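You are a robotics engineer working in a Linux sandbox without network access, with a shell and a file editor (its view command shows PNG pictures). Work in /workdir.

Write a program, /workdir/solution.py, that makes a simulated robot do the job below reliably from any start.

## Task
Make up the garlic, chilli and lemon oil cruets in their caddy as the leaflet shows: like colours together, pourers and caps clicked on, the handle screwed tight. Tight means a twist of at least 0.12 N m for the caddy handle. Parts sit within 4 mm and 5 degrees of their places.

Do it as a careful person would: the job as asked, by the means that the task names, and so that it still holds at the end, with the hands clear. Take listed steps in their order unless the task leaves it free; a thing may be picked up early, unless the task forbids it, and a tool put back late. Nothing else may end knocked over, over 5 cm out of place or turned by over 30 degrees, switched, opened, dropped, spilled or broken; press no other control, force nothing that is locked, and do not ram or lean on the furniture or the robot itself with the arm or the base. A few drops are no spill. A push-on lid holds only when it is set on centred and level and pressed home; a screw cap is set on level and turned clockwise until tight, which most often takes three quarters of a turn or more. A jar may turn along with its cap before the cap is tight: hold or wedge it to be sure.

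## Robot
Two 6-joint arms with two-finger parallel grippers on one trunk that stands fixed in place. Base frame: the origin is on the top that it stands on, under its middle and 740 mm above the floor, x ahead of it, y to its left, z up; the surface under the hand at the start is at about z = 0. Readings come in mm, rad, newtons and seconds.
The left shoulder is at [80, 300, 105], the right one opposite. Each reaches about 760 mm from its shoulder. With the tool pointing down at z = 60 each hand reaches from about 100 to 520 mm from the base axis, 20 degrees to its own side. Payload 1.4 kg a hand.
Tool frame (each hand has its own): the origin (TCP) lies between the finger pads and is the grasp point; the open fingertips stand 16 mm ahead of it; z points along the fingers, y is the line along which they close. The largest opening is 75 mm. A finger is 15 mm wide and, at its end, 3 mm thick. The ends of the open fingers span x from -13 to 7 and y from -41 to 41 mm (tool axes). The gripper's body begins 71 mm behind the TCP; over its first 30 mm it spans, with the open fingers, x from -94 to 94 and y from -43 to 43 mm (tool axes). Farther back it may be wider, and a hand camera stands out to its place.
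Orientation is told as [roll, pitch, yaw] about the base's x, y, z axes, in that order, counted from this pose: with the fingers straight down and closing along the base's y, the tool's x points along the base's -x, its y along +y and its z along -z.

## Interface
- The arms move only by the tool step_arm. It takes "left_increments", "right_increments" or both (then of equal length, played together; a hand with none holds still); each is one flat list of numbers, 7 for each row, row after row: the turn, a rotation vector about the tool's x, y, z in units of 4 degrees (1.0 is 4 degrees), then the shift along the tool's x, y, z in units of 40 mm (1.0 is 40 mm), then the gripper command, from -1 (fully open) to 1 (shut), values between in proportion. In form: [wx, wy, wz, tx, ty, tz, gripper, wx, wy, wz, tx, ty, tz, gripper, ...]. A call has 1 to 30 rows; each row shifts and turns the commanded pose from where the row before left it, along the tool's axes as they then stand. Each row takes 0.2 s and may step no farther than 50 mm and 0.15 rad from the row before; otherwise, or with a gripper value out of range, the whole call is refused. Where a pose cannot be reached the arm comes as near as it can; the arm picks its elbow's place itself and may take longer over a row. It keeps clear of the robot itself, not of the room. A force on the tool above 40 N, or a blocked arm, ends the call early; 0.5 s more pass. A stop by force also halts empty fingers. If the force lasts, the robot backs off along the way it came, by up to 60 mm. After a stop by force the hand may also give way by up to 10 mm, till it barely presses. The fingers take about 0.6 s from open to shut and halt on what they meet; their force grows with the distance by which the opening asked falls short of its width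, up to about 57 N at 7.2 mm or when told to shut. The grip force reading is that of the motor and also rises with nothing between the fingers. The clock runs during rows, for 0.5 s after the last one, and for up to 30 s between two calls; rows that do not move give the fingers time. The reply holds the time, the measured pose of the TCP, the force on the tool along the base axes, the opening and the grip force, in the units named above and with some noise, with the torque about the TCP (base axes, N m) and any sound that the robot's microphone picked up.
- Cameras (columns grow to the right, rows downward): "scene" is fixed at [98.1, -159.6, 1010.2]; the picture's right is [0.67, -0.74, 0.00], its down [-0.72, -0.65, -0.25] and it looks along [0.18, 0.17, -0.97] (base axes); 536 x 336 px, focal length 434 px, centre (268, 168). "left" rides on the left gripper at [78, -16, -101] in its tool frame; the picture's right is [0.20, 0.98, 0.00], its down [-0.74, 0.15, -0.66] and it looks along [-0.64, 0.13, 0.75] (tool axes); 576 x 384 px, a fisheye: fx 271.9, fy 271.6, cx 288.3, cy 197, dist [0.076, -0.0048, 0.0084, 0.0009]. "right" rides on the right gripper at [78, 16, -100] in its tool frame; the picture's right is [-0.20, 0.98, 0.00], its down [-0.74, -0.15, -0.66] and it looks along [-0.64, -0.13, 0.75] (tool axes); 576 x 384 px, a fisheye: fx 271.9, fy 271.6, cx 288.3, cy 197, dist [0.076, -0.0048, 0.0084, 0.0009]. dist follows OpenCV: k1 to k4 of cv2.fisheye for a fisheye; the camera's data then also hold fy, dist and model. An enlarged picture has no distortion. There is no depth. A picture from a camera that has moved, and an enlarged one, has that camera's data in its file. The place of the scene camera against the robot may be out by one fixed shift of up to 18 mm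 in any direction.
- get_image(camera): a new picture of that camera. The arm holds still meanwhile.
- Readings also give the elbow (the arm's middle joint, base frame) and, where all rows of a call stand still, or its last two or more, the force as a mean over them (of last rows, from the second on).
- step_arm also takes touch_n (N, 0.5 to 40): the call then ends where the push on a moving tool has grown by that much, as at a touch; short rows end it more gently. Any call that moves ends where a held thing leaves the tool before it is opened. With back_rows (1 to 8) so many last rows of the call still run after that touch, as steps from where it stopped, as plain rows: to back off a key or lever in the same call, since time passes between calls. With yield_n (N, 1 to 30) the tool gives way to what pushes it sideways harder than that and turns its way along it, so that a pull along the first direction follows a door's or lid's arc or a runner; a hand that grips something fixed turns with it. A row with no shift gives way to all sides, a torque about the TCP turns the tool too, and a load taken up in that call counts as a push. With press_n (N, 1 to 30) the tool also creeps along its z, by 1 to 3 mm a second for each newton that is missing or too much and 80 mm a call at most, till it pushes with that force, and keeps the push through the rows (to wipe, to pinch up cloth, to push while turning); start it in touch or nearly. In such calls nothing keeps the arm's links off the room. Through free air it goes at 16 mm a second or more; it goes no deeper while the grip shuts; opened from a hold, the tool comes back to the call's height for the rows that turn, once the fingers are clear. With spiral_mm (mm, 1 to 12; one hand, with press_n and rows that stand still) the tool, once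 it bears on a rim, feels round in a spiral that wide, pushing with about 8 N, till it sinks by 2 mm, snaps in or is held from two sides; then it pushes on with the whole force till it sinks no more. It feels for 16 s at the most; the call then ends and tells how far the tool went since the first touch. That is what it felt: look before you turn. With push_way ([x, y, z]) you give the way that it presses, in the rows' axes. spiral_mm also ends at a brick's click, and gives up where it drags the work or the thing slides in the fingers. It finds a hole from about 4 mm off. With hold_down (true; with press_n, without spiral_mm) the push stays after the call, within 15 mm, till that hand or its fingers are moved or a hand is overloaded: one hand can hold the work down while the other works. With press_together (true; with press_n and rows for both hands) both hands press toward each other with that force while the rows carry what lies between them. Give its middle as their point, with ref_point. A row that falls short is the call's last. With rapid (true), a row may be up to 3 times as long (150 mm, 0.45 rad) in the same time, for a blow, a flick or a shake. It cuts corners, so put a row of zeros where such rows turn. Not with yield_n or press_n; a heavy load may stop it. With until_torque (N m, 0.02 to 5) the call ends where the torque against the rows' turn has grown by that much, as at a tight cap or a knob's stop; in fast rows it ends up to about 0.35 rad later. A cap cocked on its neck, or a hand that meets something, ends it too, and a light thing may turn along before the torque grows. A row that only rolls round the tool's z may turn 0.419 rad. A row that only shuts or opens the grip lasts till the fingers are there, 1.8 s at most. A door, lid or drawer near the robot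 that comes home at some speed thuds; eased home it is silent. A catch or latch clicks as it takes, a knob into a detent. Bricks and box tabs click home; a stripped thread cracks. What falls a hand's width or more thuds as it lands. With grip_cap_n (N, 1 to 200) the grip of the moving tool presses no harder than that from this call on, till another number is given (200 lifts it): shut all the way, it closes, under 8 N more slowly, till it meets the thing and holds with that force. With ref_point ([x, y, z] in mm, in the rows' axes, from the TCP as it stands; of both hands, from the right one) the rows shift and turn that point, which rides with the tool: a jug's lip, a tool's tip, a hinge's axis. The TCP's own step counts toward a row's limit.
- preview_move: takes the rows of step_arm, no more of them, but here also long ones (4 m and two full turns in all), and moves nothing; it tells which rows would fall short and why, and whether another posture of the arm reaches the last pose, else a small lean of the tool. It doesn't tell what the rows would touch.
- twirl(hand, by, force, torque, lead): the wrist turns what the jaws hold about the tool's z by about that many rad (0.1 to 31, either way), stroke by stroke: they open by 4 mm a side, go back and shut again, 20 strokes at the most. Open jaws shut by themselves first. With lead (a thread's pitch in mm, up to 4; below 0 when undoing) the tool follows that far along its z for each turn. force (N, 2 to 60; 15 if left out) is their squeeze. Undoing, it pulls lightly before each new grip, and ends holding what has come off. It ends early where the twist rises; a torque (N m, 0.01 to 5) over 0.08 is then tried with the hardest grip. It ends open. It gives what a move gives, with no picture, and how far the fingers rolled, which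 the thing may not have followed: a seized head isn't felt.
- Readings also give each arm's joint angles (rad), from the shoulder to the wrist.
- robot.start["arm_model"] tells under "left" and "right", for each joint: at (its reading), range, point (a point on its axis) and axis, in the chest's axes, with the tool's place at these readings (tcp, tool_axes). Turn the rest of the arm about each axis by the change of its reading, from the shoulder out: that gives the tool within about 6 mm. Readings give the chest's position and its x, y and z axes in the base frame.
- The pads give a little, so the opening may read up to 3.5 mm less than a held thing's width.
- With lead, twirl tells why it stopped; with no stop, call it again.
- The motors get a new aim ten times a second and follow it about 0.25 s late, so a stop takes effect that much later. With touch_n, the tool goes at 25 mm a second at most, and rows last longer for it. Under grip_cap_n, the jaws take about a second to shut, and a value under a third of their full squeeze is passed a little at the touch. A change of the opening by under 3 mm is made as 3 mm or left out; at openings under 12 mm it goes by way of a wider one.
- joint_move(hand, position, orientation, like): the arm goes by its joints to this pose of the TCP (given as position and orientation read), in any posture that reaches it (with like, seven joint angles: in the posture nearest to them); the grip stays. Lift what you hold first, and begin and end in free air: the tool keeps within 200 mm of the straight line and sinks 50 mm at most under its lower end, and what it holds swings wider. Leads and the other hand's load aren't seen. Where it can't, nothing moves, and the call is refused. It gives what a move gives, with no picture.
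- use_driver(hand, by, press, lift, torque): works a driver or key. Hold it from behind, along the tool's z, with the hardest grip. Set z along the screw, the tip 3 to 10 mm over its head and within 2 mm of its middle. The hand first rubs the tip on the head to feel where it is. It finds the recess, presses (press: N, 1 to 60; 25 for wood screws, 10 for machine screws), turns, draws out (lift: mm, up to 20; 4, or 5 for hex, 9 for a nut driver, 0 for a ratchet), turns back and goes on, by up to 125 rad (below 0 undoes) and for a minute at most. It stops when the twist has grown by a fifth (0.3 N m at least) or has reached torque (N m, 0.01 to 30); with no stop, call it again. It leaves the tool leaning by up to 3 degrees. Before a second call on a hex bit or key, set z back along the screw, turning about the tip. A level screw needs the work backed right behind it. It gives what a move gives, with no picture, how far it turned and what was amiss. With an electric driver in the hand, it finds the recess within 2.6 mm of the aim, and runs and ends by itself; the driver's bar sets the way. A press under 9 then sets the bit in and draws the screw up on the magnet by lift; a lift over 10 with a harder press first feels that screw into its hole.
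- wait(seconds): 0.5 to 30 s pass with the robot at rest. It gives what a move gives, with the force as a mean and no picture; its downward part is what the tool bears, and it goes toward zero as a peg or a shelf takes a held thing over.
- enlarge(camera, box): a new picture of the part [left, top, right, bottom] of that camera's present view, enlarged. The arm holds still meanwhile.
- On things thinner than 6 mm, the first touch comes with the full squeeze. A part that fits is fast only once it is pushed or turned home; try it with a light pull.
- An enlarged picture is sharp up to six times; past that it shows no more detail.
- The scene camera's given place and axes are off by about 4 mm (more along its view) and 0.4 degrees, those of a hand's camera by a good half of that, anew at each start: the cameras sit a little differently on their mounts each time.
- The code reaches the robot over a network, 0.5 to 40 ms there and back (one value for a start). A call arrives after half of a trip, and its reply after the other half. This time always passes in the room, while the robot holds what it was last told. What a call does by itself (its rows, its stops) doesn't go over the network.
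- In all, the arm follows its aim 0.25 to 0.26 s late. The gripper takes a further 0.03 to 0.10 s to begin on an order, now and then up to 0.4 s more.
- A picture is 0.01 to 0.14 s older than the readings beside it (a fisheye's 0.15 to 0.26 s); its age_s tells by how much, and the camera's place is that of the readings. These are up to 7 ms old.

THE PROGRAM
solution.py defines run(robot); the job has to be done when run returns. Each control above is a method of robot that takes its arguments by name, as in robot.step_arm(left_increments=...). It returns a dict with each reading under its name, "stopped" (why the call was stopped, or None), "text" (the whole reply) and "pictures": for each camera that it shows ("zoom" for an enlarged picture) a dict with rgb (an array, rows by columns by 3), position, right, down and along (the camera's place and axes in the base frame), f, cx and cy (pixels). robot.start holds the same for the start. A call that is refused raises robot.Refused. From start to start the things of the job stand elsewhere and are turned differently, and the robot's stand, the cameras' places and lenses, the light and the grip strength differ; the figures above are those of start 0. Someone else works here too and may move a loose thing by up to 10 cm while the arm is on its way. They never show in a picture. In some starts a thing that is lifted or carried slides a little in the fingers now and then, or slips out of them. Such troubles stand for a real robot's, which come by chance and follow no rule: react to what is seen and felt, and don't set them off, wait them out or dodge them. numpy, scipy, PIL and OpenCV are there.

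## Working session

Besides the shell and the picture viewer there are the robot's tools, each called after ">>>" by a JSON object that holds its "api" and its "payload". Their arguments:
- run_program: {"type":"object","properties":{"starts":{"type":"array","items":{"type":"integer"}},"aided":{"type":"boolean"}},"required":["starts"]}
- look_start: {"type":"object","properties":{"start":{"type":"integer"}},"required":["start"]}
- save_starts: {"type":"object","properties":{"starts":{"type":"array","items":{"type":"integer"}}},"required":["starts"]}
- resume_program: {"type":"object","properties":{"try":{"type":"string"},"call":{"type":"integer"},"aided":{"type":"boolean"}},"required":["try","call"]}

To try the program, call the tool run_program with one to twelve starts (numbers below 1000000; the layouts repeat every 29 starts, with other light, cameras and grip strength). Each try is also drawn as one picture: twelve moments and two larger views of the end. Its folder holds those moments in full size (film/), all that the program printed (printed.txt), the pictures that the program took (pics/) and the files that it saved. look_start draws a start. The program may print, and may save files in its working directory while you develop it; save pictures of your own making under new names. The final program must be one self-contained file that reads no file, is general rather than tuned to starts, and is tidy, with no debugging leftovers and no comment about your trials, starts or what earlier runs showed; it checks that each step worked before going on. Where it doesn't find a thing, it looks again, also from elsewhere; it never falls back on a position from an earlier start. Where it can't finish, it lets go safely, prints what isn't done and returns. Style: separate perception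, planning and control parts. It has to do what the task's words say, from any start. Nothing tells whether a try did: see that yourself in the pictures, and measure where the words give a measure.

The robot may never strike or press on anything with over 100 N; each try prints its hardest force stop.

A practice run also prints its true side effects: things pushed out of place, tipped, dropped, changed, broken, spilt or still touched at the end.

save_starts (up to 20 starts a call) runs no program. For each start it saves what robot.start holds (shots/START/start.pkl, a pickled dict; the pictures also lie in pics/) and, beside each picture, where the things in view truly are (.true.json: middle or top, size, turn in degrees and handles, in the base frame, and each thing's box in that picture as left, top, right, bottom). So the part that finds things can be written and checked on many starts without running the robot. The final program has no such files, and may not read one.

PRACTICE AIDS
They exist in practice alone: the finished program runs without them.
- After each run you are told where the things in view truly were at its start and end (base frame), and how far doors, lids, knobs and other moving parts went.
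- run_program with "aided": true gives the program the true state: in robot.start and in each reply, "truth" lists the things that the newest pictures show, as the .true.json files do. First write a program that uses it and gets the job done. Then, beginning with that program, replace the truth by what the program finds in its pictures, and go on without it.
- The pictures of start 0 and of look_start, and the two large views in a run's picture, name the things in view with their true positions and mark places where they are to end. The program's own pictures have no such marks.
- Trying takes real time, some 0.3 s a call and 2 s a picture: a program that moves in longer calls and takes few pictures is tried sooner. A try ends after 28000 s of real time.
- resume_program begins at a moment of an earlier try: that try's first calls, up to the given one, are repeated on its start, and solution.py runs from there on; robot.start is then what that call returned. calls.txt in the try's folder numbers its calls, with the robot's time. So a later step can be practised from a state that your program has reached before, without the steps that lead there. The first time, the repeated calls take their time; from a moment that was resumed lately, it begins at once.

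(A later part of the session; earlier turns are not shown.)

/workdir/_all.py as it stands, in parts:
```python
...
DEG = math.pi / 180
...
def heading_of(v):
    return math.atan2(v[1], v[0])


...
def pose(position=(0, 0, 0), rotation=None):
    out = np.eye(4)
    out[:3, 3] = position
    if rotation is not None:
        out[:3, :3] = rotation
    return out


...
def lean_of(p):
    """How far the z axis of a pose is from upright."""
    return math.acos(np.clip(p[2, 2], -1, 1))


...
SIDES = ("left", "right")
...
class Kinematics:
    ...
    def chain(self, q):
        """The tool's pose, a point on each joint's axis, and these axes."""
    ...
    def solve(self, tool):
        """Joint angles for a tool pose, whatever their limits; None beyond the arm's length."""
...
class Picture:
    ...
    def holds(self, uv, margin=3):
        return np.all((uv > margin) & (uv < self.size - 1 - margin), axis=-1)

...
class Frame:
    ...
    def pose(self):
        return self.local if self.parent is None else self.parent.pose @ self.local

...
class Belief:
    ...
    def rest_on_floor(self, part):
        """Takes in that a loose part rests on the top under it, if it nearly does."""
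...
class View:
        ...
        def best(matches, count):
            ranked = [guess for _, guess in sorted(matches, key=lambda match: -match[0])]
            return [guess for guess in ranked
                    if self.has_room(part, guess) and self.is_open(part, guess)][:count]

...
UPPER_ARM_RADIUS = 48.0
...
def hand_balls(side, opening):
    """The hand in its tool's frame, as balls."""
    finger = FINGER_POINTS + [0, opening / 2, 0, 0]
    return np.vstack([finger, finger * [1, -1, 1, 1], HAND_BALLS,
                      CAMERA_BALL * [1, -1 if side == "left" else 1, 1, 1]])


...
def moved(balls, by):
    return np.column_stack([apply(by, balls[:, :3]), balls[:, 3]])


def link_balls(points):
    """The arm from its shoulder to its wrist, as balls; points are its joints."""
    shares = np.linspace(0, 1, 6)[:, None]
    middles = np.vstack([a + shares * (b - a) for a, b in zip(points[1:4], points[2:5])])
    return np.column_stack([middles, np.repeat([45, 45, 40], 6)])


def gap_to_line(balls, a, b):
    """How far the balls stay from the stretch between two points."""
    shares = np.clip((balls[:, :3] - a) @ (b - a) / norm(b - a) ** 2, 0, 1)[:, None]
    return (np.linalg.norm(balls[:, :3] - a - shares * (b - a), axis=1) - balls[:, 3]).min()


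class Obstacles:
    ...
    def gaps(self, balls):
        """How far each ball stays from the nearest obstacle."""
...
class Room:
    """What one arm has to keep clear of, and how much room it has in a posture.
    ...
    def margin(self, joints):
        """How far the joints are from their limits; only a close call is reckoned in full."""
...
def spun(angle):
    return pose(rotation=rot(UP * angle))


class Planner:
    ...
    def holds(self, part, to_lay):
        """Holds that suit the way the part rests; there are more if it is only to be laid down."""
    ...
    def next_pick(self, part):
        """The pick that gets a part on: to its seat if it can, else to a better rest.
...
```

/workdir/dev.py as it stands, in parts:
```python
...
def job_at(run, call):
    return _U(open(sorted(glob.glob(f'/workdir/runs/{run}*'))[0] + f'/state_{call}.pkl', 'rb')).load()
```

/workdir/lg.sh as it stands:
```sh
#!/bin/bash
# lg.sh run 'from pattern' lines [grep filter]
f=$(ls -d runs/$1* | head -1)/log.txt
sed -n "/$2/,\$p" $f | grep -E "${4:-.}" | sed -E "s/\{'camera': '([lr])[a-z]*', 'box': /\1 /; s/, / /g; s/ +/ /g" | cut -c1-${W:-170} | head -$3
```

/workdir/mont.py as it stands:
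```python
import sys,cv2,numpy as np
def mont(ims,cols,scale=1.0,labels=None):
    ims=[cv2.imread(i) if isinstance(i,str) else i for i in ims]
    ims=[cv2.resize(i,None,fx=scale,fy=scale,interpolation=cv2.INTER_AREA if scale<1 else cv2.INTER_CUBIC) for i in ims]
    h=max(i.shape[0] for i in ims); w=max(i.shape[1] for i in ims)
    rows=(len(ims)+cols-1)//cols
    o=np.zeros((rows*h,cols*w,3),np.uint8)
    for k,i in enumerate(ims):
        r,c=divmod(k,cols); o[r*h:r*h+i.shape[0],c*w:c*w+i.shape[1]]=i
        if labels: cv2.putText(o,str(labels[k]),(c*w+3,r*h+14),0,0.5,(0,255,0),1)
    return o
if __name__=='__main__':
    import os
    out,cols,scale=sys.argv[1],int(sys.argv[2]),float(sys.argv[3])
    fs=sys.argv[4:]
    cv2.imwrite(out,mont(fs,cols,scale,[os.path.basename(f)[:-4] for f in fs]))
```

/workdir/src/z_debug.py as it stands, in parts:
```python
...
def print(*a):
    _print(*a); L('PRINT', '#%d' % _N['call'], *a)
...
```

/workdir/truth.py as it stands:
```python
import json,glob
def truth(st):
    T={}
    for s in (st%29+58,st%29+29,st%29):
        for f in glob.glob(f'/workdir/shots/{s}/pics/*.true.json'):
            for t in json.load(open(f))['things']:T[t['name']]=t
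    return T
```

```bash
cd /workdir && cat src/a_model.py
```

```text
"""Makes up three oil cruets in their caddy, in the order of the leaflet.

The program has five parts: models of the robot and of the parts, perception,
planning, control, and the job itself. Lengths are in mm, angles in rad, and a
pose is a 4 x 4 matrix in the base frame unless its name says otherwise.
"""
import itertools
import math
import re
from collections import Counter, namedtuple
from contextlib import contextmanager, suppress

import cv2
import numpy as np
from scipy.spatial import ConvexHull

# ======================================================================
# Models: geometry
# ======================================================================

DEG = math.pi / 180
UP = np.array([0.0, 0.0, 1.0])
TOOL_DOWN = np.diag([-1.0, 1.0, -1.0])


def norm(v):
    return float(np.linalg.norm(v))


def unit(v):
    return v / (np.linalg.norm(v, axis=-1, keepdims=True) + 1e-12)


def ramp(x, low, high):
    return np.clip((x - low) / (high - low), 0, 1)


def wrap(angle):
    return (angle + math.pi) % (2 * math.pi) - math.pi


def level(heading):
    """The level unit vector with this heading."""
    return np.array([math.cos(heading), math.sin(heading), 0.0])


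def heading_of(v):
    return math.atan2(v[1], v[0])


def rot(vector):
    return cv2.Rodrigues(np.array(vector, float))[0]


def rot_vector(matrix):
    skew = (matrix - matrix.T)[[2, 0, 1], [1, 2, 0]] / 2
    cos = (np.trace(matrix) - 1) / 2
    if cos < -0.9:
        return cv2.Rodrigues(np.ascontiguousarray(matrix))[0].ravel()
    return unit(skew) * math.atan2(norm(skew), cos)


def rot_onto(a, b):
    """The least rotation that takes direction a to direction b."""
    axis = np.cross(a, b)
    if norm(axis) < 1e-9:
        axis = np.cross(a, [0.6, 0.8, 0.0])
    return rot(unit(axis) * math.atan2(norm(np.cross(a, b)), np.dot(a, b)))


def pose(position=(0, 0, 0), rotation=None):
    out = np.eye(4)
    out[:3, 3] = position
    if rotation is not None:
        out[:3, :3] = rotation
    return out


def inverse(p):
    return pose(-p[:3, :3].T @ p[:3, 3], p[:3, :3].T)


def apply(p, points):
    return np.asarray(points, float) @ p[:3, :3].T + p[:3, 3]


def shifted(p, shift):
    return pose(p[:3, 3] + shift, p[:3, :3])


def turned(p, vector, about):
    """The pose p turned by a rotation vector about a point."""
    r = rot(vector)
    return pose(about - r @ about, r) @ p


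def motion(twist):
    """The small motion with this shift (first three) and turn (last three)."""
    return pose(twist[:3], rot(twist[3:]))


def twist_of(p):
    return np.r_[p[:3, 3], rot_vector(p[:3, :3])]


def adjoint(p):
    """Takes twists from the frame p to the frame that p is given in."""
    out = np.zeros((6, 6))
    out[:3, :3] = out[3:, 3:] = p[:3, :3]
    out[:3, 3:] = np.cross(p[:3, 3], p[:3, :3].T).T
    return out


def lean_of(p):
    """How far the z axis of a pose is from upright."""
    return math.acos(np.clip(p[2, 2], -1, 1))


def between(a, b, share):
    turn = rot_vector(a[:3, :3].T @ b[:3, :3])
    return pose(a[:3, 3] + share * (b[:3, 3] - a[:3, 3]), a[:3, :3] @ rot(share * turn))


def steps_in(a, b, shift, turn):
    """How many steps of this shift and turn lie between two poses."""
    change = twist_of(inverse(a) @ b)
    return max(norm(change[:3]) / shift, norm(change[3:]) / turn)


def spun_like(model, p):
    """The pose p, turned about its z axis to be as near as can be to the model pose."""
    return pose(p[:3, 3], rot_onto(model[:3, 2], p[:3, 2]) @ model[:3, :3])


def tool_rotation(heading, tilt):
    """Fingers down with the camera behind, then tilted forward to the heading."""
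    return rot(UP * heading) @ rot([0, -tilt, 0]) @ TOOL_DOWN


# ======================================================================
# Models: the robot
# ======================================================================

SIDES = ("left", "right")
MOVING_JOINTS = [0, 1, 3, 4, 5, 6]
JOINT_LEVERS = np.array([600, 600, 450, 330, 260, 140])
MAX_OPENING = 75.0
FINGERTIP = 16.0

# The two edges of a finger that its camera sees against the background, from
# the tip back: x, distance outward from the pad's face, z (tool axes).
FINGER_BACK = np.array([(-5.6, 0.3, 16), (-18.6, 0.27, 1.6), (-39.5, 1.7, -21.6),
                        (-56, 2.84, -39.6)])
FINGER_FRONT = np.array([(5.4, 2.94, 14.9), (5.55, 7.65, -11.9), (5.7, 12.4, -23.7),
                         (5.7, 18.8, -39)])


def other_side(side):
    return SIDES[side == SIDES[0]]


def read_pose(reading, side):
    """The tool's pose as a reading gives it."""
    roll, pitch, yaw = np.eye(3) * reading[side + "_orientation"]
    return pose(reading[side + "_position"], rot(yaw) @ rot(pitch) @ rot(roll) @ TOOL_DOWN)


class Kinematics:
    """An arm as its motors reckon it: a base turn, three pitch joints, a side tilt, a roll."""

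    SHOULDER_OUT, UPPER_ARM, FOREARM, WRIST_DROP = 20.0, 264.0, np.array([245.0, 0, 60.0]), 74.0
    WRIST_IN_TOOL = np.array([-44.0, 0.0, -166.3])
    LINK_KG = (1.2, 0.9, 0.6, 1.0)
    STIFFNESS = np.array([80, 80, 80, 10, 10, 10]) * 1000.0

    def __init__(self, start, side):
        model = start["arm_model"][side]
        self.limits = np.array(model["range"])[MOVING_JOINTS]
        self.base = np.array([*model["point"][0][:2], start["chest position"][2]])
        self.hand = math.copysign(1, model["axis"][0][2])

    def chain(self, q):
        """The tool's pose, a point on each joint's axis, and these axes."""
        frame = rot(UP * self.hand * q[0])
        across = frame[:, 1]
        shoulder = self.base + self.SHOULDER_OUT * frame[:, 0]
        elbow = shoulder + frame @ rot([0, q[1], 0]) @ (self.UPPER_ARM * UP)
        pitch = elbow + frame @ rot([0, q[1] + q[2] - math.pi / 2, 0]) @ self.FOREARM
        frame = frame @ rot([0, q[1] + q[2] + q[3] - math.pi, 0])
        wrist = pitch - self.WRIST_DROP * frame[:, 2]
        side_axis = -self.hand * frame[:, 0]
        frame = rot(side_axis * (q[4] - math.pi / 2)) @ frame
        roll_axis = -self.hand * frame[:, 2]
        frame = rot(roll_axis * q[5]) @ frame @ TOOL_DOWN
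        tool = pose(wrist - frame @ self.WRIST_IN_TOOL, frame)
        points = np.array([self.base, shoulder, elbow, pitch, wrist, wrist])
        axes = np.array([self.hand * UP, across, across, across, side_axis, roll_axis])
        return tool, points, axes

    def solve(self, tool):
        """Joint angles for a tool pose, whatever their limits; None beyond the arm's length."""
        wrist = apply(tool, self.WRIST_IN_TOOL) - self.base
        turn = heading_of(wrist)
        m = rot(-UP * turn) @ tool[:3, :3] @ TOOL_DOWN
        pitch = math.atan2(m[0, 2], m[2, 2])
        out = math.hypot(*wrist[:2]) - self.SHOULDER_OUT + self.WRIST_DROP * math.sin(pitch)
        high = wrist[2] + self.WRIST_DROP * math.cos(pitch)
        span, upper, fore = math.hypot(out, high), self.UPPER_ARM, norm(self.FOREARM)
        bend = (span ** 2 - upper ** 2 - fore ** 2) / (2 * upper * fore)
        if abs(bend) >= 1:
            return None
        bend = math.acos(bend)
        shoulder = math.atan2(out, high) - math.atan2(
            fore * math.sin(bend), upper + fore * math.cos(bend))
        elbow = bend + math.atan2(self.FOREARM[2], self.FOREARM[0])
        return np.array([self.hand * turn, shoulder, elbow, pitch + math.pi - shoulder - elbow,
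                         math.pi / 2 + self.hand * math.asin(np.clip(m[1, 2], -1, 1)),
                         -self.hand * math.atan2(m[1, 0], m[1, 1])])

    def joint_twists(self, q):
        """The twist (base frame) that each joint gives the tool, as columns."""
        _, points, axes = self.chain(q)
        return np.vstack([np.cross(points, axes).T, axes.T])

    def aim_for(self, tool, force, point):
        """The pose to command so that the soft arm stands at tool and pushes so at a point."""
        q = self.solve(tool)
        torques = self.joint_twists(q).T @ np.r_[force, np.cross(point, force)]
        return self.chain(q + torques / self.STIFFNESS)[0]

    def weight_torques(self, q):
        """Roughly what the arm's own weight loads each joint with, in N m."""
        tool, points, axes = self.chain(q)
        middles = [*(points[1:4] + points[2:5]) / 2, apply(tool, [-35, 0, -100])]
        torques = np.zeros(6)
        for middle, kg, joints in zip(middles, self.LINK_KG, (2, 3, 4, 6)):
            arm = middle - points[:joints]
            torques[:joints] += 0.00981 * kg * (
                arm[:, 0] * axes[:joints, 1] - arm[:, 1] * axes[:joints, 0])
        return torques


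# ======================================================================
# Models: the parts
# ======================================================================

PLAIN, WHITE, RED, YELLOW, OWN = range(5)
COLOURS = {WHITE: "white", RED: "red", YELLOW: "yellow"}
TRAY_FLOOR, TRAY_RIM = 4.0, 10.0
TRAY_HALF = np.array([115.0, 120.0])
STAND_ROW = 70.0
CRUET_TRAY_RADIUS = 152.0
CADDY_FLOOR = 14.0
RING_SPREAD = 52.0
STUD_TOP = 26.0


class Lathe:
    """A surface of revolution about an upright axis.

    profile: (radius, height) corners, going outward, up, then inward.
    tint: its colour, one for all faces or one for each.
    creases: the corners that show as an edge even where both faces are seen.
    trust: how much its edges count in a fit.
    """

    def __init__(self, profile, tint=PLAIN, creases=(), trust=1.0, opaque=True, at=(0, 0, 0)):
        self.profile = np.array(profile, float)
        self.tints = np.broadcast_to(tint, len(profile) - 1)
        self.creases, self.trust, self.opaque = creases, trust, opaque
        self.at = np.array(at, float)


def ring_place(colour):
    """The middle of a ring's floor in the caddy's frame."""
    return RING_SPREAD * level(120 * DEG * (colour - WHITE)) + CADDY_FLOOR * UP


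RING = [(29, 0), (31.5, 0), (31.5, 15.3), (30.8, 16), (27.5, 16), (26.8, 15.3), (26.8, 0), (29, 0)]
# The first lathe of a part is its head: the piece that is easiest to pick out.
SHAPES = {
    "caddy": [
        Lathe([(0, 2), (88, 2), (88, 12), (86, 14), (0, 14)], trust=0.4),
        Lathe([(0, 14), (3, 14), (3, 25), (2, STUD_TOP), (0, STUD_TOP)]),
        *[Lathe(RING, colour, at=ring_place(colour)) for colour in COLOURS]],
    "cruet": [
        Lathe([(26, 55), (26, 40), (26.2, 40), (26.2, 70), (26, 70), (26, 55)],
              (PLAIN, OWN, OWN, OWN, PLAIN), creases=(2, 3)),
        Lathe([(0, 0), (24, 0), (26, 2), (26, 39), (25.9, 39)], trust=0.3, opaque=False),
        Lathe([(26, 74), (19, 92), (19, 100), (22, 100), (22, 103), (19, 103), (19, 114),
               (18, 115), (0, 115)], trust=0.3, opaque=False)],
    "infuser": [
        Lathe([(0, 85), (18, 85), (18, 88), (12.5, 88), (12.5, 98), (11.5, 99), (0, 99)],
              OWN, creases=(2, 4)),
        Lathe([(0, 0), (10, 0), *[(14, z) for z in (5, 7.5, 26, 28, 45, 47, 64, 66, 85)], (0, 85)],
              creases=range(3, 10), trust=0.25)],
    "pourer": [
        Lathe([(0, 0), (23.5, 0), (23.5, 29), (21.5, 31), (0, 31)], OWN, creases=(2,)),
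        Lathe([(7, 31), (7, 41.7), (4, 41.7), (4, 57), (3, 58), (0, 58)], trust=0.5)],
    "cap": [
        Lathe([(0, 19), (4.5, 19), (4.5, 0), (8, 0), (8, 19.2), (5.2, 22), (0, 22)], OWN)],
    "handle": [
        Lathe([(0, 190), (7, 190), (14, 196), (14, 214), (10, 220), (0, 220)]),
        Lathe([(0, 0), (9, 0), (9, 24), (4, 30), (4, 190)], creases=(2,))],
    "infuser stand": [
        Lathe([(0, 0), (20, 0), (20, 21.5), (16, 21.5), (16, 1), (0, 1)], creases=(2,))],
    "handle stand": [
        Lathe([(0, 0), (13, 0), (13, 20), (10, 20), (10, 1), (0, 1)], creases=(2,))],
    "tray": [],
    "ring": [Lathe(RING, OWN)],
}

# The room that each kind of thing takes up, as cylinders: radius, foot, top.
BULK = {
    "caddy": [(88, 0, 14), (84, 14, 30)],
    "cruet": [(26, 0, 80), (22.5, 80, 115)],
    "infuser": [(14, 0, 85), (18, 85, 88), (12.5, 88, 99)],
    "pourer": [(23.5, 0, 31), (7, 31, 42), (4, 42, 58)],
    "cap": [(8, 0, 22)],
    "handle": [(9, 0, 30), (4, 30, 190), (14, 190, 220)],
    "infuser stand": [(20, 0, 21.5)],
    "handle stand": [(13, 0, 20)],
    "tray": [(0, 0, TRAY_RIM)],
}

# How a part is handled: the width it is gripped by, the lowest that a fingertip
# may come on it, what it sits on and how high on that, how far above its seat it
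# comes clear and how far above it the fit gets close, the hardest push on it, the
# lean from which it rights itself, and the heights about its seat worth a look.
Handling = namedtuple("Handling", "width lowest support seat clear entry push rights sight")
HANDLING = {
    "cruet": Handling(52, 51, "caddy", CADDY_FLOOR, 16, 16, 0, 10 * DEG, (0, 16)),
    "infuser": Handling(25, 90.5, "cruet", 30, 85, 85, 0, 0, (0, 85)),
    "pourer": Handling(47, 8, "cruet", 103.7, 26, 14.5, 30, 14 * DEG, (-65, 0)),
    "cap": Handling(16, 5, "pourer", 42, 16, 16, 24, 16 * DEG, (-42, 0)),
    "handle": Handling(28, 194, "caddy", CADDY_FLOOR, 16, 12, 0, 0, (0, 55)),
}
THREAD_LENGTH, THREAD_PITCH = 4.0, 1.0
TIGHT_TWIST = 0.22

# Other places by which a fallen part can be held, only to lay it down elsewhere:
# how high on it, and how wide it is there.
OTHER_HOLDS = {"cruet": [(55, 52), (25, 52)], "infuser": [(55, 28), (30, 28)],
               "pourer": [(15, 47)], "cap": [(10, 16)], "handle": [(140, 8), (170, 8), (90, 8)]}
# The slope of a part's axis when it lies on its side.
LYING_SLOPE = {"cruet": 0, "infuser": 4 / 85, "pourer": 0, "cap": 0, "handle": 5 / 196}


def height_of(kind):
    return BULK[kind][-1][2]


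def width_of(kind):
    return 2 * max(radius for radius, _, _ in BULK[kind])


def head_of(kind):
    """The middle of a part's head, in its own frame."""
    heights = SHAPES[kind][0].profile[:, 1]
    return UP * (heights.min() + heights.max()) / 2


def lowest_of(kind, where):
    """The height of the lowest point of a part with this pose."""
    return min(where[2, 3] + z * where[2, 2] - radius * math.hypot(*where[2, :2])
               for radius, *ends in BULK[kind] for z in ends)


def set_on(kind, where, floor):
    """A part's pose, raised or lowered till the part touches a top of this height."""
    return shifted(where, UP * (floor - lowest_of(kind, where)))


def leaning_pose(kind, under, heading, lean):
    """A part that touches a top, its middle over the point under, leaning toward the heading."""
    rotation = rot(UP * heading) @ rot([0, lean, 0])
    return set_on(kind, pose(under - rotation[:, 2] * height_of(kind) / 2, rotation), under[2])


def lying_pose(kind, under, heading):
    return leaning_pose(kind, under, heading, math.pi / 2 - LYING_SLOPE[kind])


def end_for_end(kind, where):
    """A part's pose, turned over about its middle."""
    return where @ pose(UP * height_of(kind), rot([math.pi, 0, 0]))


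def directions(count, only_level):
    """(heading, lean) pairs, as dense as if so many were spread evenly over the sphere."""
    if only_level:
        return [(heading, math.pi / 2) for heading in np.arange(0, 2 * math.pi, 3 / count ** 0.5)]
    index = np.arange(count)
    return zip(index * math.pi * (3 - math.sqrt(5)), np.arccos(1 - 2 * (index + 0.5) / count))
```

```bash
cd /workdir && cat src/f_control.py; cat mock.py
```

```text
# ======================================================================
# Control: moving the arms and taking pictures
# ======================================================================

class Setback(Exception):
    """A step did not go as planned; the job takes stock and tries anew."""


class Blocked(Setback):
    """The arm gets no farther the way that it was going."""


def eased(count):
    """Shares of a way, one for each row, that start and end gently."""
    shares = np.arange(1, count + 1) / count
    return shares ** 2 * (3 - 2 * shares)


def shortfall(reply):
    """By how many mm the robot cut a move short, to keep clear of itself."""
    misses = re.findall(r"would meet [^;]*; short by ([\d.]+) mm", reply["text"])
    return max(map(float, misses), default=0.0)


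class Arm:
    """One arm. Goals are true poses; the belief turns them into what the motors are told."""

    ROW_SHIFT, ROW_TURN, SWING_TURN = 42.0, 0.135, 0.09

    def __init__(self, robot, belief, side):
        self.robot, self.belief, self.side = robot, belief, side
        self.tool = belief.tools[side]
        self.asked = MAX_OPENING
        self.wood = wood_colour(robot.start["pictures"][side]["rgb"])
        self.clicks = 0

    def take(self, reply):
        self.clicks += any(sound in str(reply.get("heard")) for sound in ("snap", "click"))
        for side, tool in self.belief.tools.items():
            self.belief.take_reading(side, read_pose(reply, side))
            tool.opening = reply[side + "_width"]
        return reply

    def send(self, changes, still=1, opening=None, **options):
        """Moves the tool by these changes of pose, a row for each; tells why it stopped, if so.

        A new opening is taken on half way.
        """
        twists = [twist_of(change) for change in changes] + [np.zeros(6)] * still
        rows = []
        for twist in twists:
            if opening is not None and len(rows) >= len(changes) // 2:
                self.asked = float(np.clip(opening, 0, MAX_OPENING))
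            rows.append([*twist[3:] / (4 * DEG), *twist[:3] / 40, 1 - 2 * self.asked / MAX_OPENING])
        for first in range(0, len(rows), 30):
            flat = [round(float(value), 5) for row in rows[first:first + 30] for value in row]
            try:
                reply = self.take(self.robot.step_arm(**{self.side + "_increments": flat},
                                                      **options))
            except self.robot.Refused as refusal:
                raise Setback(f"a move was refused: {refusal}") from None
            if shortfall(reply) > 3:
                self.tool.barred.append(self.tool.joints)
                raise Blocked(f"the {self.side} arm would meet the robot")
            if reply["stopped"]:
                return reply["stopped"]
        return None

    def trace(self, readings, start=None, **options):
        """Moves the tool through these poses, as they would be read."""
        poses = [self.tool.reading if start is None else start, *readings]
        return self.send([inverse(a) @ b for a, b in zip(poses[:-1], poses[1:])], **options)

    def to_read(self, goal):
        reading = self.tool.pose_to_read(goal)
        if reading is None:
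            raise Setback("a pose is out of reach")
        return reading

    def follow(self, route, opening=None):
        """Goes through these true postures, straight in the joints, and comes to rest."""
        chain, readings = self.tool.kinematics.chain, []
        stops = [self.tool.read_joints, *map(self.tool.joints_to_read, route)]
        for a, b in zip(stops[:-1], stops[1:]):
            coarse = [chain(a + share * (b - a))[0] for share in np.linspace(0, 1, 9)]
            steps = max(np.abs(b - a).max() / self.ROW_TURN,
                        *(8 * steps_in(p, q, self.ROW_SHIFT, self.ROW_TURN)
                          for p, q in zip(coarse[:-1], coarse[1:])))
            readings += [chain(a + share * (b - a))[0] for share in eased(int(1.5 * steps) + 2)]
        stopped = self.trace(readings, still=3, opening=opening)
        if stopped or steps_in(self.tool.reading, readings[-1], 15, 5 * DEG) > 1:
            raise Setback(f"the {self.side} arm did not get through: {stopped}")

    def slide(self, goal, step=20.0, **options):
        """Goes straight to a true pose."""
        here, there = self.tool.reading, self.to_read(goal)
        count = int(1.5 * steps_in(here, there, step, step / 250)) + 1
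        stopped = self.trace([between(here, there, share) for share in eased(count)], **options)
        if stopped:
            raise Blocked(f"the {self.side} hand was stopped: {stopped}")

    def descend(self, goal):
        """Comes down gently to a true pose; tells how far above it a touch ended that."""
        try:
            self.slide(goal, touch_n=12)
        except Blocked:
            short = self.tool.pose[2, 3] - goal[2, 3]
            if short > 4:
                raise
            return max(0.0, short)
        return 0.0

    def lift(self, height):
        self.slide(shifted(self.tool.pose, UP * height))

    def miss(self, goal, point):
        """How far a point that rides with the tool is from where the goal puts it."""
        return apply(goal @ inverse(self.tool.pose), point) - point

    def settle(self, goal, point=None, within=0.35, tries=4):
        """Nudges the tool, against the joints' friction, till it stands at the goal.

        It gives up on something in its way before it presses hard.
        """
        riding = np.zeros(3) if point is None else apply(inverse(self.tool.pose), point)
        unheeded = np.zeros(3)
        for _ in range(tries):
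            miss = self.miss(goal, apply(self.tool.pose, riding))
            miss[2] -= np.clip(miss[2], -1, 1)
            square = steps_in(self.tool.pose, goal, math.inf, 0.8 * DEG) < 1
            if square and norm(miss * [1, 1, 0.6]) < within:
                return
            aim = shifted(self.tool.pose, miss) if square else goal
            self.slide(aim)
            unheeded += aim[:3, 3] - self.tool.pose[:3, 3]
            if norm(unheeded) > 10:
                self.slide(shifted(self.tool.pose, -unheeded))
                raise Blocked(f"the {self.side} hand meets something")

    def set_opening(self, opening):
        self.send([], still=3, opening=opening)
        return self.tool.opening

    def press(self, point, most):
        """Pushes straight down through a point, harder and harder, till it clicks."""
        start = command = self.tool.reading
        point, clicks = apply(start @ inverse(self.tool.pose), point), self.clicks
        for force in np.arange(3, most + 1, 3):
            here = shifted(start, UP * (self.tool.reading[2, 3] - start[2, 3]))
            if norm(self.tool.reading[:3, 3] - here[:3, 3]) > 6:
                break
            aim = self.tool.kinematics.aim_for(here, -force * UP, point)
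            stopped = self.send([inverse(command) @ aim], still=0)
            command = self.tool.reading if stopped else aim
            if stopped or self.clicks > clicks:
                break
        here = shifted(start, UP * (self.tool.reading[2, 3] - start[2, 3]))
        self.trace([between(command, here, share) for share in eased(4)], command)

    def swing(self, axis, angle, push=0.0, **options):
        """Turns the tool about an upright axis through a point, pushing down on it meanwhile.

        Tells why it stopped, if so.
        """
        start = self.tool.pose
        point = apply(self.tool.reading @ inverse(start), axis)
        shares = np.r_[0, eased(int(1.5 * abs(angle) / self.SWING_TURN) + 1), 1]
        readings = [self.to_read(turned(start, UP * angle * share, axis)) for share in shares]
        aims = [self.tool.kinematics.aim_for(each, -push * UP, point) for each in readings[:-1]]
        return self.trace([*aims, readings[-1]], **options)

    def twist(self, count=1):
        """How hard the tool is held back from turning clockwise, in N m."""
        return np.mean([self.take(self.robot.wait(seconds=0.5))[self.side + "_torque"][2]
                        for _ in range(count)])

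    def look(self, focus=None):
        """A view from where the hand stands, enlarged around these points if they are few."""
        box = None if focus is None else self.box_around(focus)
        if box is None:
            reply = self.robot.get_image(camera=self.side)
        else:
            reply = self.robot.enlarge(camera=self.side, box=box)
        picture = Picture(next(iter(reply["pictures"].values())), self.wood)
        return View(self.belief, self.tool, picture)

    def box_around(self, points):
        lens = self.tool.lens
        uv = np.clip(lens.project(apply(inverse(self.tool.camera.pose), points)), 0, lens.size)
        low, high = uv.min(axis=0), uv.max(axis=0)
        side = max(110, (high - low).max() + 30)
        if side > 330:
            return None
        corner = np.clip((low + high - side) / 2, 0, lens.size - side).astype(int)
        return [int(v) for v in (*corner, *(corner + int(side)))]
"""Offline dry run: true belief, fake arms and eyes. usage: mock.py 'seeds' p_drop p_move"""
from dev import *
import traceback, dev
from t2 import fake
W = {}
def note(*a): W['log'].append(' '.join(str(x) for x in a))
def true_pose(p): return W['moved'].get(p, p.pose)
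def send(self, changes, still=1, opening=None, **o):
    tool, rng, job = self.tool, W['rng'], W['job']; at = tool.reading; W['calls'] += 1
    if opening is not None: self.asked = float(np.clip(opening, 0, MAX_OPENING))
    held = self.belief.held_by(tool)
    if W.get('caught') and held and held.kind == 'handle' and len(changes) < 5 and opening is None: return None
    room = Room(self.belief, self.side, [W['part']] if W.get('part') else []) if len(changes) else None
    worst = 99
    for i, c in enumerate(changes):
        if steps_in(pose(), c, 50, .15) > 1: raise Setback('REFUSED row too long')
        q = tool.kinematics.solve(at @ c); low, high = tool.kinematics.limits.T
        if q is None or min((q - low).min(), (high - q).min()) < -.5 * DEG:
            note('  LIMIT', W['part'].name, '/'.join(f.name for f in traceback.extract_stack()[-7:-2] if f.name != 'g'), None if q is None else np.degrees(np.minimum(q - low, high - q)).round()); break
        at = at @ c
        if i % 2 or i == len(changes) - 1:
            tq = q + tool.error_terms(q) @ tool.errors
            b, tool.barred = tool.barred, []
            worst = min(worst, room.gap(tq, tool.opening, len(changes) > 6 and W['stage'] == 'travel')); tool.barred = b
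    if worst < -1 and W['part'].kind != 'caddy': note('  HIT %.0f' % worst, '/'.join(f.name for f in traceback.extract_stack()[-7:-2] if f.name != 'g'), W['part'].name, self.side)
    if len(changes):
        n = shifted(at, rng.normal(size=3) * [.3, .3, .7])
        if tool.kinematics.solve(n) is not None: at = n
    tool.set_reading(tool.kinematics.chain(tool.kinematics.solve(at))[0])
    p = W.get('closing') or held
    tool.opening = max(self.asked, p.grip - 1.5) if p is not None and p not in W['moved'] else self.asked
    if held and held not in W['moved'] and len(changes) > 3 and not held.fast and rng.random() < W['drop']:
        throw(held, 'DROP', rng.random() < (.8 if held.kind == 'cruet' else .25) and held.kind not in ('handle', 'infuser'), 90); tool.opening = self.asked
    return None
def throw(p, why, upright, reach):
    B, rng = W['job'].belief, W['rng']; things = W['job'].planner.clutter(p); things.add(pose(), 55, 0, 1000)
    for _ in range(300):
        spot = p.middle * [1, 1, 0] + rng.uniform(0 if why == 'DROP' else 30, reach) * level(rng.uniform(0, 7))
        spot[2] = B.floor_heights(spot[None])[0]
        if why == 'MOVE' and abs(spot[2] - lowest_of(p.kind, p.pose)) > 2: continue
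        w = pose(spot) if upright else lying_pose(p.kind, spot, rng.uniform(0, 7))
        t = things
        if spot[2] > 0:
            t = Obstacles(); [t.add_part(o) for o in B.found_parts() if o is not p]
            if 100 < norm((spot - B.cruet_tray)[:2]) < 160: continue
        if t.gaps(part_balls(p.kind, w)).min() > (1 if why == 'DROP' else 12):
            W['moved'][p] = w; note(' ', why, p.name, spot.round(), 'up' if upright else 'lying %.0f' % (heading_of(w[:3, 2]) / DEG)); return
Arm.send = send
def press(self, point, most):
    if most > 10 and W['rng'].random() > .04: self.clicks += 1
Arm.press = press
_swing = Arm.swing
def swing(self, axis, angle, push=0., **o):
    W['stage'] = 'swing'; r = _swing(self, axis, angle, 0, **o); W['stage'] = ''
    if push: W['caught'] = W['rng'].random() > .1
    return r
Arm.swing = swing
Arm.twist = lambda self, count=1: .5 * (W['job'].screwed > 8 * math.pi)
class FV:
    def __init__(s, arm): s.tool, s.belief = arm.tool, arm.belief
    def follow(s, p):
        if p in W['moved']: return MISSING
        if not p.held and p.kind != 'tray':
            c = s.belief.covariance; c[p.span] *= .1; c[:, p.span] *= .1
        return SEEN
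    def follow_fingers(s): return True
    def reconsider(s, p): return False
    def colour_shown(s, p): return PLAIN
    def find(s, p, *a):
        w = true_pose(p); W['moved'].pop(p, None); s.belief.put(p, None, w); p.found = True; return True
Arm.look = lambda self, focus=None: FV(self)
Belief.doubt_of_reach = lambda *a: 1 + 3 * (W['rng'].random() < .15)
Belief.doubt_of_fit = lambda b, p: .3 + (W['rng'].random() < (.6 if p.kind in ('handle', 'infuser') else .2))
Belief.doubt_arm = lambda *a: None
Belief.let_drift = lambda *a: None
def wrapj(name, before, after=None):
    f = getattr(Job, name)
    def g(job, *a, **k):
        before(job, *a)
        try: return f(job, *a, **k)
        finally:
            if after: after(job, *a)
    setattr(Job, name, g)
wrapj('close_on', lambda j, arm, p: W.update(closing=p), lambda j, arm, p: W.update(closing=None))
wrapj('travel', lambda *a: W.update(stage='travel'), lambda *a: W.update(stage=''))
wrapj('release', lambda *a: W.update(caught=False))
def begin(job, p):
    W['part'] = p
    if not p.seated and p.kind != 'infuser' and p.kind != 'handle' and p.parent is None and W['rng'].random() < W['move']: throw(p, 'MOVE', p.upright, 100)
wrapj('make_up', begin)
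_np = Planner.next_pick
def next_pick(pl, p):
    t = time.time(); r = _np(pl, p)
    if r is None or r.rests is not None or time.time() - t > 10: note('  plan', p.name, '%.0fs' % (time.time() - t), r and (r.side, float(round(r.cost, 1)), r.gap, r.rests and round(lean_of(r.rests[0].pose) / DEG)))
    return r
Planner.next_pick = next_pick
def one(seed, drop, move):
    rng = np.random.default_rng(seed); st = seed % 29
    class R: start = pickle.load(open(f'shots/{st}/start.pkl', 'rb')); Refused = ZeroDivisionError
    W.clear(); W.update(rng=rng, log=[], moved={}, drop=drop, move=move, calls=0, stage='')
    job = Job(R); B = job.belief; F = fake(st, 90)
    off = pose(rng.normal(size=3) * [5, 5, 0], rot(UP * rng.normal() * .01))
    for k, p in F.parts.items():
        if p.found and p.kind in ('caddy', *Job.ORDER): q = B.parts[k]; B.put(q, None, off @ p.pose); q.known = q.found = True; job.sightings[q] = 2
    B.place_trays(); W['job'] = job; W['part'] = B.caddy
    for t in B.tools.values(): t.correct(np.r_[rng.normal(size=18) * t.SIGMAS[:18] * .7, np.zeros(6)])
    B.covariance *= 1e-4
    job.survey = lambda: [job.rise(a,170,215,275) for a in job.arms.values()]
    dev.print = lambda *a: note('  >', W['part'].name + ':', a[-1], '@', '/'.join(f.name for f in traceback.extract_tb(a[-1].__traceback__)[2:] if f.name != 'g')); t = time.time(); res = 'ok'
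    try: job.run()
    except (Unfinished, Setback) as why: res = 'FAIL %s' % why
    except Exception: res = 'CRASH ' + traceback.format_exc()[-700:]
    try: job.clear_hands()
    except Exception: res += ' CRASH2 ' + traceback.format_exc()[-500:]
    out = [(k, len(list(g))) for k, g in itertools.groupby(W['log'])]
    print(seed, 'L%d' % st, res, 'calls', W['calls'], '%.0fs' % (time.time() - t), *['\n' + k + (' x%d' % n) * (n > 1) for k, n in out[:40]], flush=True)
    return job
if __name__ == '__main__':
    for seed in eval(sys.argv[1]): one(seed, float(sys.argv[2]), float(sys.argv[3]))
```

```bash
cd /workdir && cat > t54.py <<'E'
from dev import *
job=job_at('035_start243',92);B=job.belief;P=job.planner
p=[q for q in B.parts.values() if q.name=='red cruet'][0]
print(p.found,p.pose,p.middle, heading_of(p.pose[:3,2])/DEG)
for s,t in B.tools.items(): print(s,t.kinematics.base,np.degrees(t.kinematics.limits).round().tolist(), t.errors.round(3))
B.rest_on_floor(p)
for side in SIDES:
    room=Room(B,side,[],alone=True); C=Counter(); best=[]
    for hold in P.holds(p,True):
        for turn in hold.turns:
            g=p.pose@spun(turn)@hold.grasp
            q=room.kinematics.solve(g)
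            if q is None: C['far']+=1;continue
            m=room.margin(q)
            if m<room.JOINT_MARGIN:
                low,high=room.kinematics.limits.T
                C['lim%d'%np.minimum(q-low,high-q).argmin()]+=1;continue
            tool,points,_=room.kinematics.chain(q)
            hand=moved(hand_balls(side,hold.width+7),tool)
            gs=dict(things=room.things.gaps(hand).min(),links=room.things.gaps(link_balls(points)).min(),feet=room.feet.gaps(hand).min(),upper=gap_to_line(hand,*points[1:3])-UPPER_ARM_RADIUS)
            k=min(gs,key=gs.get)
            C[k if gs[k]<0 else 'ok']+=1
            best.append((gs[k],k,round(lean_of(hold.grasp)/DEG),round(m/DEG),np.degrees(q).round()))
    print(side,C)
    for b in sorted(best,key=lambda b:-b[0])[:6]: print(b)
t=time.time();print(P.next_pick(p),time.time()-t)
E
OMP_NUM_THREADS=1 python3 t54.py; grep -n "FIND red" runs/035_start243/log.txt | grep True | cut -c1-220 | head -8
```

```text
False [[ -0.     0.86  -0.51 125.3 ]
 [ -0.    -0.51  -0.86 227.05]
 [ -1.     0.     0.    26.09]
 [  0.     0.     0.     1.  ]] [ 95.81 177.69  26.31] -120.86342520421303
left [ 60. 300. 105.] [[-148.0, 173.0], [-88.0, 118.0], [2.0, 175.0], [-88.0, 88.0], [2.0, 178.0], [-118.0, 118.0]] [-0.01 -0.01  0.05  0.07 -0.01  0.03 -0.    0.    0.    0.01 -0.01 -0.    0.    0.   -0.01  0.01  0.01  0.   -0.    0.    0.    0.   -0.   -0.  ]
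right [  60. -300.  105.] [[-148.0, 173.0], [-88.0, 118.0], [2.0, 175.0], [-88.0, 88.0], [2.0, 178.0], [-118.0, 118.0]] [0. 0. 0. 0. 0. 0. 0. 0. 0. 0. 0. 0. 0. 0. 0. 0. 0. 0. 0. 0. 0. 0. 0. 0.]
left Counter({'feet': 270, 'lim5': 211, 'links': 148, 'upper': 116, 'lim3': 41, 'things': 11, 'lim0': 3})
(np.float64(-3.923965131962831), 'feet', 125, 5, array([ 83.,  30., 115.,  86.,  86., -53.]))
(np.float64(-4.276084729216393), 'feet', 120, 7, array([ 81.,  27., 116.,  85.,  84., -54.]))
(np.float64(-4.415603856436405), 'feet', 125, 6, array([ 83.,  30., 115.,  86.,  86., -53.]))
(np.float64(-4.639451575517597), 'feet', 115, 8, array([ 78.,  24., 117.,  84.,  82., -56.]))
(np.float64(-4.76772345369011), 'feet', 120, 7, array([ 81.,  27., 116.,  85.,  84., -54.]))
(np.float64(-5.131090299991172), 'feet', 115, 8, array([ 78.,  24., 117.,  84.,  82., -56.]))
right Counter({'lim5': 288, 'far': 276, 'links': 109, 'things': 65, 'feet': 54, 'lim3': 8})
(np.float64(-5.875543946992337), 'feet', 115, 60, array([ 73.,  26., 105.,  10.,  62.,  33.]))
(np.float64(-6.367182671465912), 'feet', 115, 60, array([ 73.,  26., 106.,  10.,  62.,  33.]))
(np.float64(-7.186580545588669), 'feet', 115, 60, array([ 73.,  26., 106.,  10.,  62.,  33.]))
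(np.float64(-7.842098844886863), 'feet', 115, 61, array([ 73.,  27., 106.,   9.,  63.,  33.]))
(np.float64(-8.338954902632253), 'feet', 120, 63, array([ 74.,  24., 112.,   1.,  66.,  36.]))
(np.float64(-9.0), 'feet', 115, 61, array([80., 28., 94., 27., 82., 28.]))
None 11.7847318649292
7:    FIND red pourer True m0.47 t0.9 s0 v1.00 b0.0; m0.32 t1.0 s0 v1.00 b0.0; m0.89 t0.9 s0 v1.00 b0.0; (array([ 304. , -206.9,   33. ]), 'lean 0')
9:    FIND red infuser True m0.75 t0.8 s0 v1.00 b0.0; m0.34 t0.4 s0 v0.93 b0.0; m0.75 t0.8 s0 v1.00 b0.0; (array([382.7, -49.6,  53.5]), 'lean 0')
11:    FIND red cap True m0.98 t1.0 s0 v1.00 b0.0; m0.98 t1.0 s0 v1.00 b0.0; (array([ 235.5, -121. ,   15. ]), 'lean 0')
41:    FIND red cruet True m0.24 t1.0 s0 v1.00 b0.0; m0.42 t1.0 s0 v1.00 b0.0; m0.81 t0.6 s0 v0.89 b0.0; (array([351.5, 309.2,  61.5]), 'lean 0')
277:    FIND red cruet True m0.31 t0.3 s0 v1.00 b0.0; m0.25 t0.3 s0 v1.00 b0.0; m0.70 t0.6 s0 v0.91 b0.0; (array([ 95.9, 177.7,  27.7]), 'lean 89')
316:    FIND red cruet True m0.26 t0.2 s0 v1.00 b0.0; m0.36 t0.3 s0 v1.00 b0.0; m0.70 t0.6 s0 v1.00 b0.0; (array([ 95.7, 177.9,  26.4]), 'lean 89')
352:    FIND red cruet True m0.33 t0.5 s0 v0.46 b0.0; m0.33 t0.3 s0 v0.51 b0.0; m0.75 t0.6 s0 v1.00 b0.0; (array([ 96.6, 177.7,  26.7]), 'lean 89')
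377:    FIND red cruet True m0.45 t0.9 s0 v0.50 b0.0; m0.28 t0.1 s0 v1.00 b0.0; m0.64 t0.6 s0 v1.00 b0.0; (array([ 96. , 178.2,  26.5]), 'lean 90')
```

```bash
cd /workdir && ls runs/035_start243/film | head -20; W=220 ./lg.sh 035_start243 '^#62 ' 40 '^#|PRINT|cruet'
```

```text
00_0s.png
01_36s.png
02_67s.png
03_97s.png
04_128s.png
05_183s.png
06_252s.png
07_353s.png
08_477s.png
09_599s.png
10_753s.png
11_930s.png
#62 PIC 20 l [150 13 411 274]}
 white cruet seen m0.86 t0.4 s0 v0.96 b1.3; d [0.11 0.41 0.44] at [358.3 151.8 72.2] lean 0.5 
 REL white cruet off [0.33 0.13 0.44] lean 0.3 sig [0.33 0.36 0.42] true 
== make_up ['red cruet'] cpu 26
== pick ['red cruet'] cpu 26
PLAN red cruet ('left' 'cost 0.0 tilt 20 open 68' 'gap' 3.0 'w' 52 None)
 REACH left red cruet 1.4
#63 step l n=16 t=110.7 p=[355.6 325.0 160.9] F=[0.66 -0.2 0.9] M=[-0.01 0.03 -0.01] w=67.7 
#64 PIC 21 {'camera': 'left'}
 red cruet seen m0.69 t0.5 s1 v1.00 b0.8; m0.68 t0.5 s0 v1.00 b4.9; d [0.33 0.32 0.49] at [336.6 323.7 61.5] lean 0.0 
 yellow cruet seen m0.65 t0.5 s0 v0.64 b0.5; m0.65 t0.5 s0 v0.64 b5.1; d [ 0.38 0.05 -0.34] at [254.1 428. 61.4] lean 0.1 
 white cruet seen m0.86 t0.3 s0 v0.95 b0.3; d [0. 0. 0.07] at [358. 151.9 72.3] lean 0.4 
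#65 PIC 22 l [190 0 392 202]}
 red cruet seen m0.70 t0.6 s0 v1.00 b0.1; m0.71 t0.6 s0 v1.00 b4.8; d [0.02 0.03 0.05] at [336.4 323.7 61.6] lean 0.1 
#66 step l n=2 t=112.4 p=[355.4 327.6 160.6] F=[-1.6 -1.3 -0.9] M=[0.02 0.0 0.03] w=67.7 
#67 step l n=6 t=114.1 p=[356.9 327.4 104.3] F=[0.3 0.0 0.9] M=[-0.01 0.03 0.0] w=67.7 
#68 PIC 23 l [150 22 404 276]}
 red cruet seen m0.72 t0.6 s1 v1.00 b1.9; d [-0.74 -0.63 -0.19] at [336.4 323.7 61.6] lean 0.1 
#69 step l n=3 t=116.0 p=[356.0 326.3 82.6] F=[-0.3 0.2 -0.3] M=[0.01 0.02 -0.05] w=67.7 {'touch_n': 12} 
#70 step l n=2 t=117.0 p=[355.9 326.6 81.8] F=[-0.9 0.9 -0.2] M=[-0.01 0.0 0.03] w=67.7 
#71 step l n=2 t=117.9 p=[356.4 326.1 81.4] F=[-0.5 0.7 -1.1] M=[-0.04 0.02 -0.07] w=67.7 
#72 PIC 24 l [136 42 413 319]}
 red cruet seen m0.76 t0.7 s1 v0.96 b1.3; d [-0.47 0.12 -0.01] at [336.3 323.7 61.6] lean 0.1 
== close_on ['' 'red cruet'] cpu 28
#73 step l n=3 t=119.5 p=[356.5 326.6 81.1] F=[-0.93 -0.1 0.05] M=[0.0 0.0 0.0] w=51.1 
#74 step l n=4 t=120.8 p=[355.1 326.6 105.9] F=[-1.7 -0.6 -3.5] M=[0.01 0.0 -0.04] w=51.1 
== carry ['red cruet'] cpu 28
#75 step l n=14 t=123.0 p=[298.8 188.3 153.7] F=[1.1 1.0 -1.6] M=[-0.04 -0.04 -0.03] w=43.5 stopped in row 8 (left hand): the held thing left the tool; the commanded pose is now the measured one stopped in row 8 (left ha
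PRINT #75 Trying again: the left arm did not get through: stopped in row 8 (left hand): the held thing left the tool; the commanded pose is now the measured one
PRINT #75 Trying again: the red cruet slipped out of the fingers
#76 step l n=16 t=127.8 p=[122.0 49.0 185.5] F=[0.32 -0.84 0.84] M=[0.01 -0.03 -0.01] w=75.0 
#77 PIC 25 {'camera': 'left'}
 white cruet seen m0.87 t0.2 s1 v0.35 b0.3; d [ 0.24 -0.34 -0.25] at [357.6 151.6 72. ] lean 0.4 
 FIND red cruet False m0.29 t0.3 s0 v0.93 b0.0; m0.24 t0.3 s1 v0.97 b0.0; m0.23 t0.3 s0 v0.95 b0.0; 
#78 step l n=10 t=140.6 p=[174.1 170.0 194.8] F=[-0.34 -0.03 -1.06] M=[-0.07 0.0 0.01] w=75.0 
#79 PIC 26 {'camera': 'left'}
 yellow cruet seen m0.81 t0.9 s0 v1.00 b0.6; d [ 0.18 -0.04 -0.1 ] at [253.3 428.2 61.4] lean 0.1 
 white cruet seen m0.78 t0.4 s0 v0.94 b0.3; d [0. 0.03 0.02] at [357.6 151.8 72. ] lean 0.4 
 FIND red cruet False m0.27 t0.2 s0 v0.95 b0.0; m0.27 t0.2 s0 v0.96 b0.0; m0.26 t0.1 s0 v0.98 b0.0; 
#80 step l n=12 t=153.7 p=[233.1 -14.3 226.9] F=[-0.75 2.36 -2.02] M=[0.01 -0.01 -0.03] w=75.0 
```

```bash
cd /workdir && grep -l "left the tool" runs/*/log.txt | while read f; do echo "$f: $(grep -h 'left the tool' $f | grep '^#' | cut -c1-70 | head -3 | tr '\n' ';') $(grep -h 'slipped' $f | head -2 | cut -c1-70| tr '\n' ';')"; done; ls runs | wc -l
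```

```text
runs/024_start22/log.txt: #240 step r n=23 t=364.4 p=[342.2, -401.9, 231.7] F=[-0.3, -0.9, -1.7]; PRINT #240 Trying again: the yellow infuser slipped out of the fingers;
runs/024_start30/log.txt: #512 step l n=4 t=661.1 p=[381.3, 435.4, 250.4] F=[0.7, 0.1, 0.8] M=[-; PRINT #512 Trying again: the handle slipped out of the fingers;
runs/026_start6/log.txt: #58 step l n=3 t=91.0 p=[371.0, 274.6, 129.9] F=[0.41, 0.24, 0.04] M=[; PRINT #58 Trying again: the red cruet slipped out of the fingers;PRINT #147 Trying again: the white infuser slipped out of the fingers;
runs/028_start141/log.txt: #26 step l n=11 t=53.5 p=[246.3, 239.5, 109.1] F=[0.2, 0.6, -2.3] M=[0; PRINT #26 Trying again: the white cruet slipped out of the fingers;
runs/030_start205/log.txt: #221 step r n=23 t=349.7 p=[343.7, -156.0, 196.6] F=[0.6, 0.3, 0.2] M=; PRINT #221 Trying again: the yellow infuser slipped out of the fingers;
runs/030_start210/log.txt: #35 step l n=27 t=93.9 p=[272.2, 236.7, 135.6] F=[-0.4, 0.1, -1.7] M=[; PRINT #34 Trying again: the white cruet slipped out of the fingers;
runs/034_start213/log.txt: #186 step l n=3 t=265.0 p=[384.8, -72.9, 113.2] F=[-1.16, 1.56, -0.18]; 
runs/035_start243/log.txt: #75 step l n=14 t=123.0 p=[298.8, 188.3, 153.7] F=[1.1, 1.0, -1.6] M=[; PRINT #75 Trying again: the red cruet slipped out of the fingers;
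65
```

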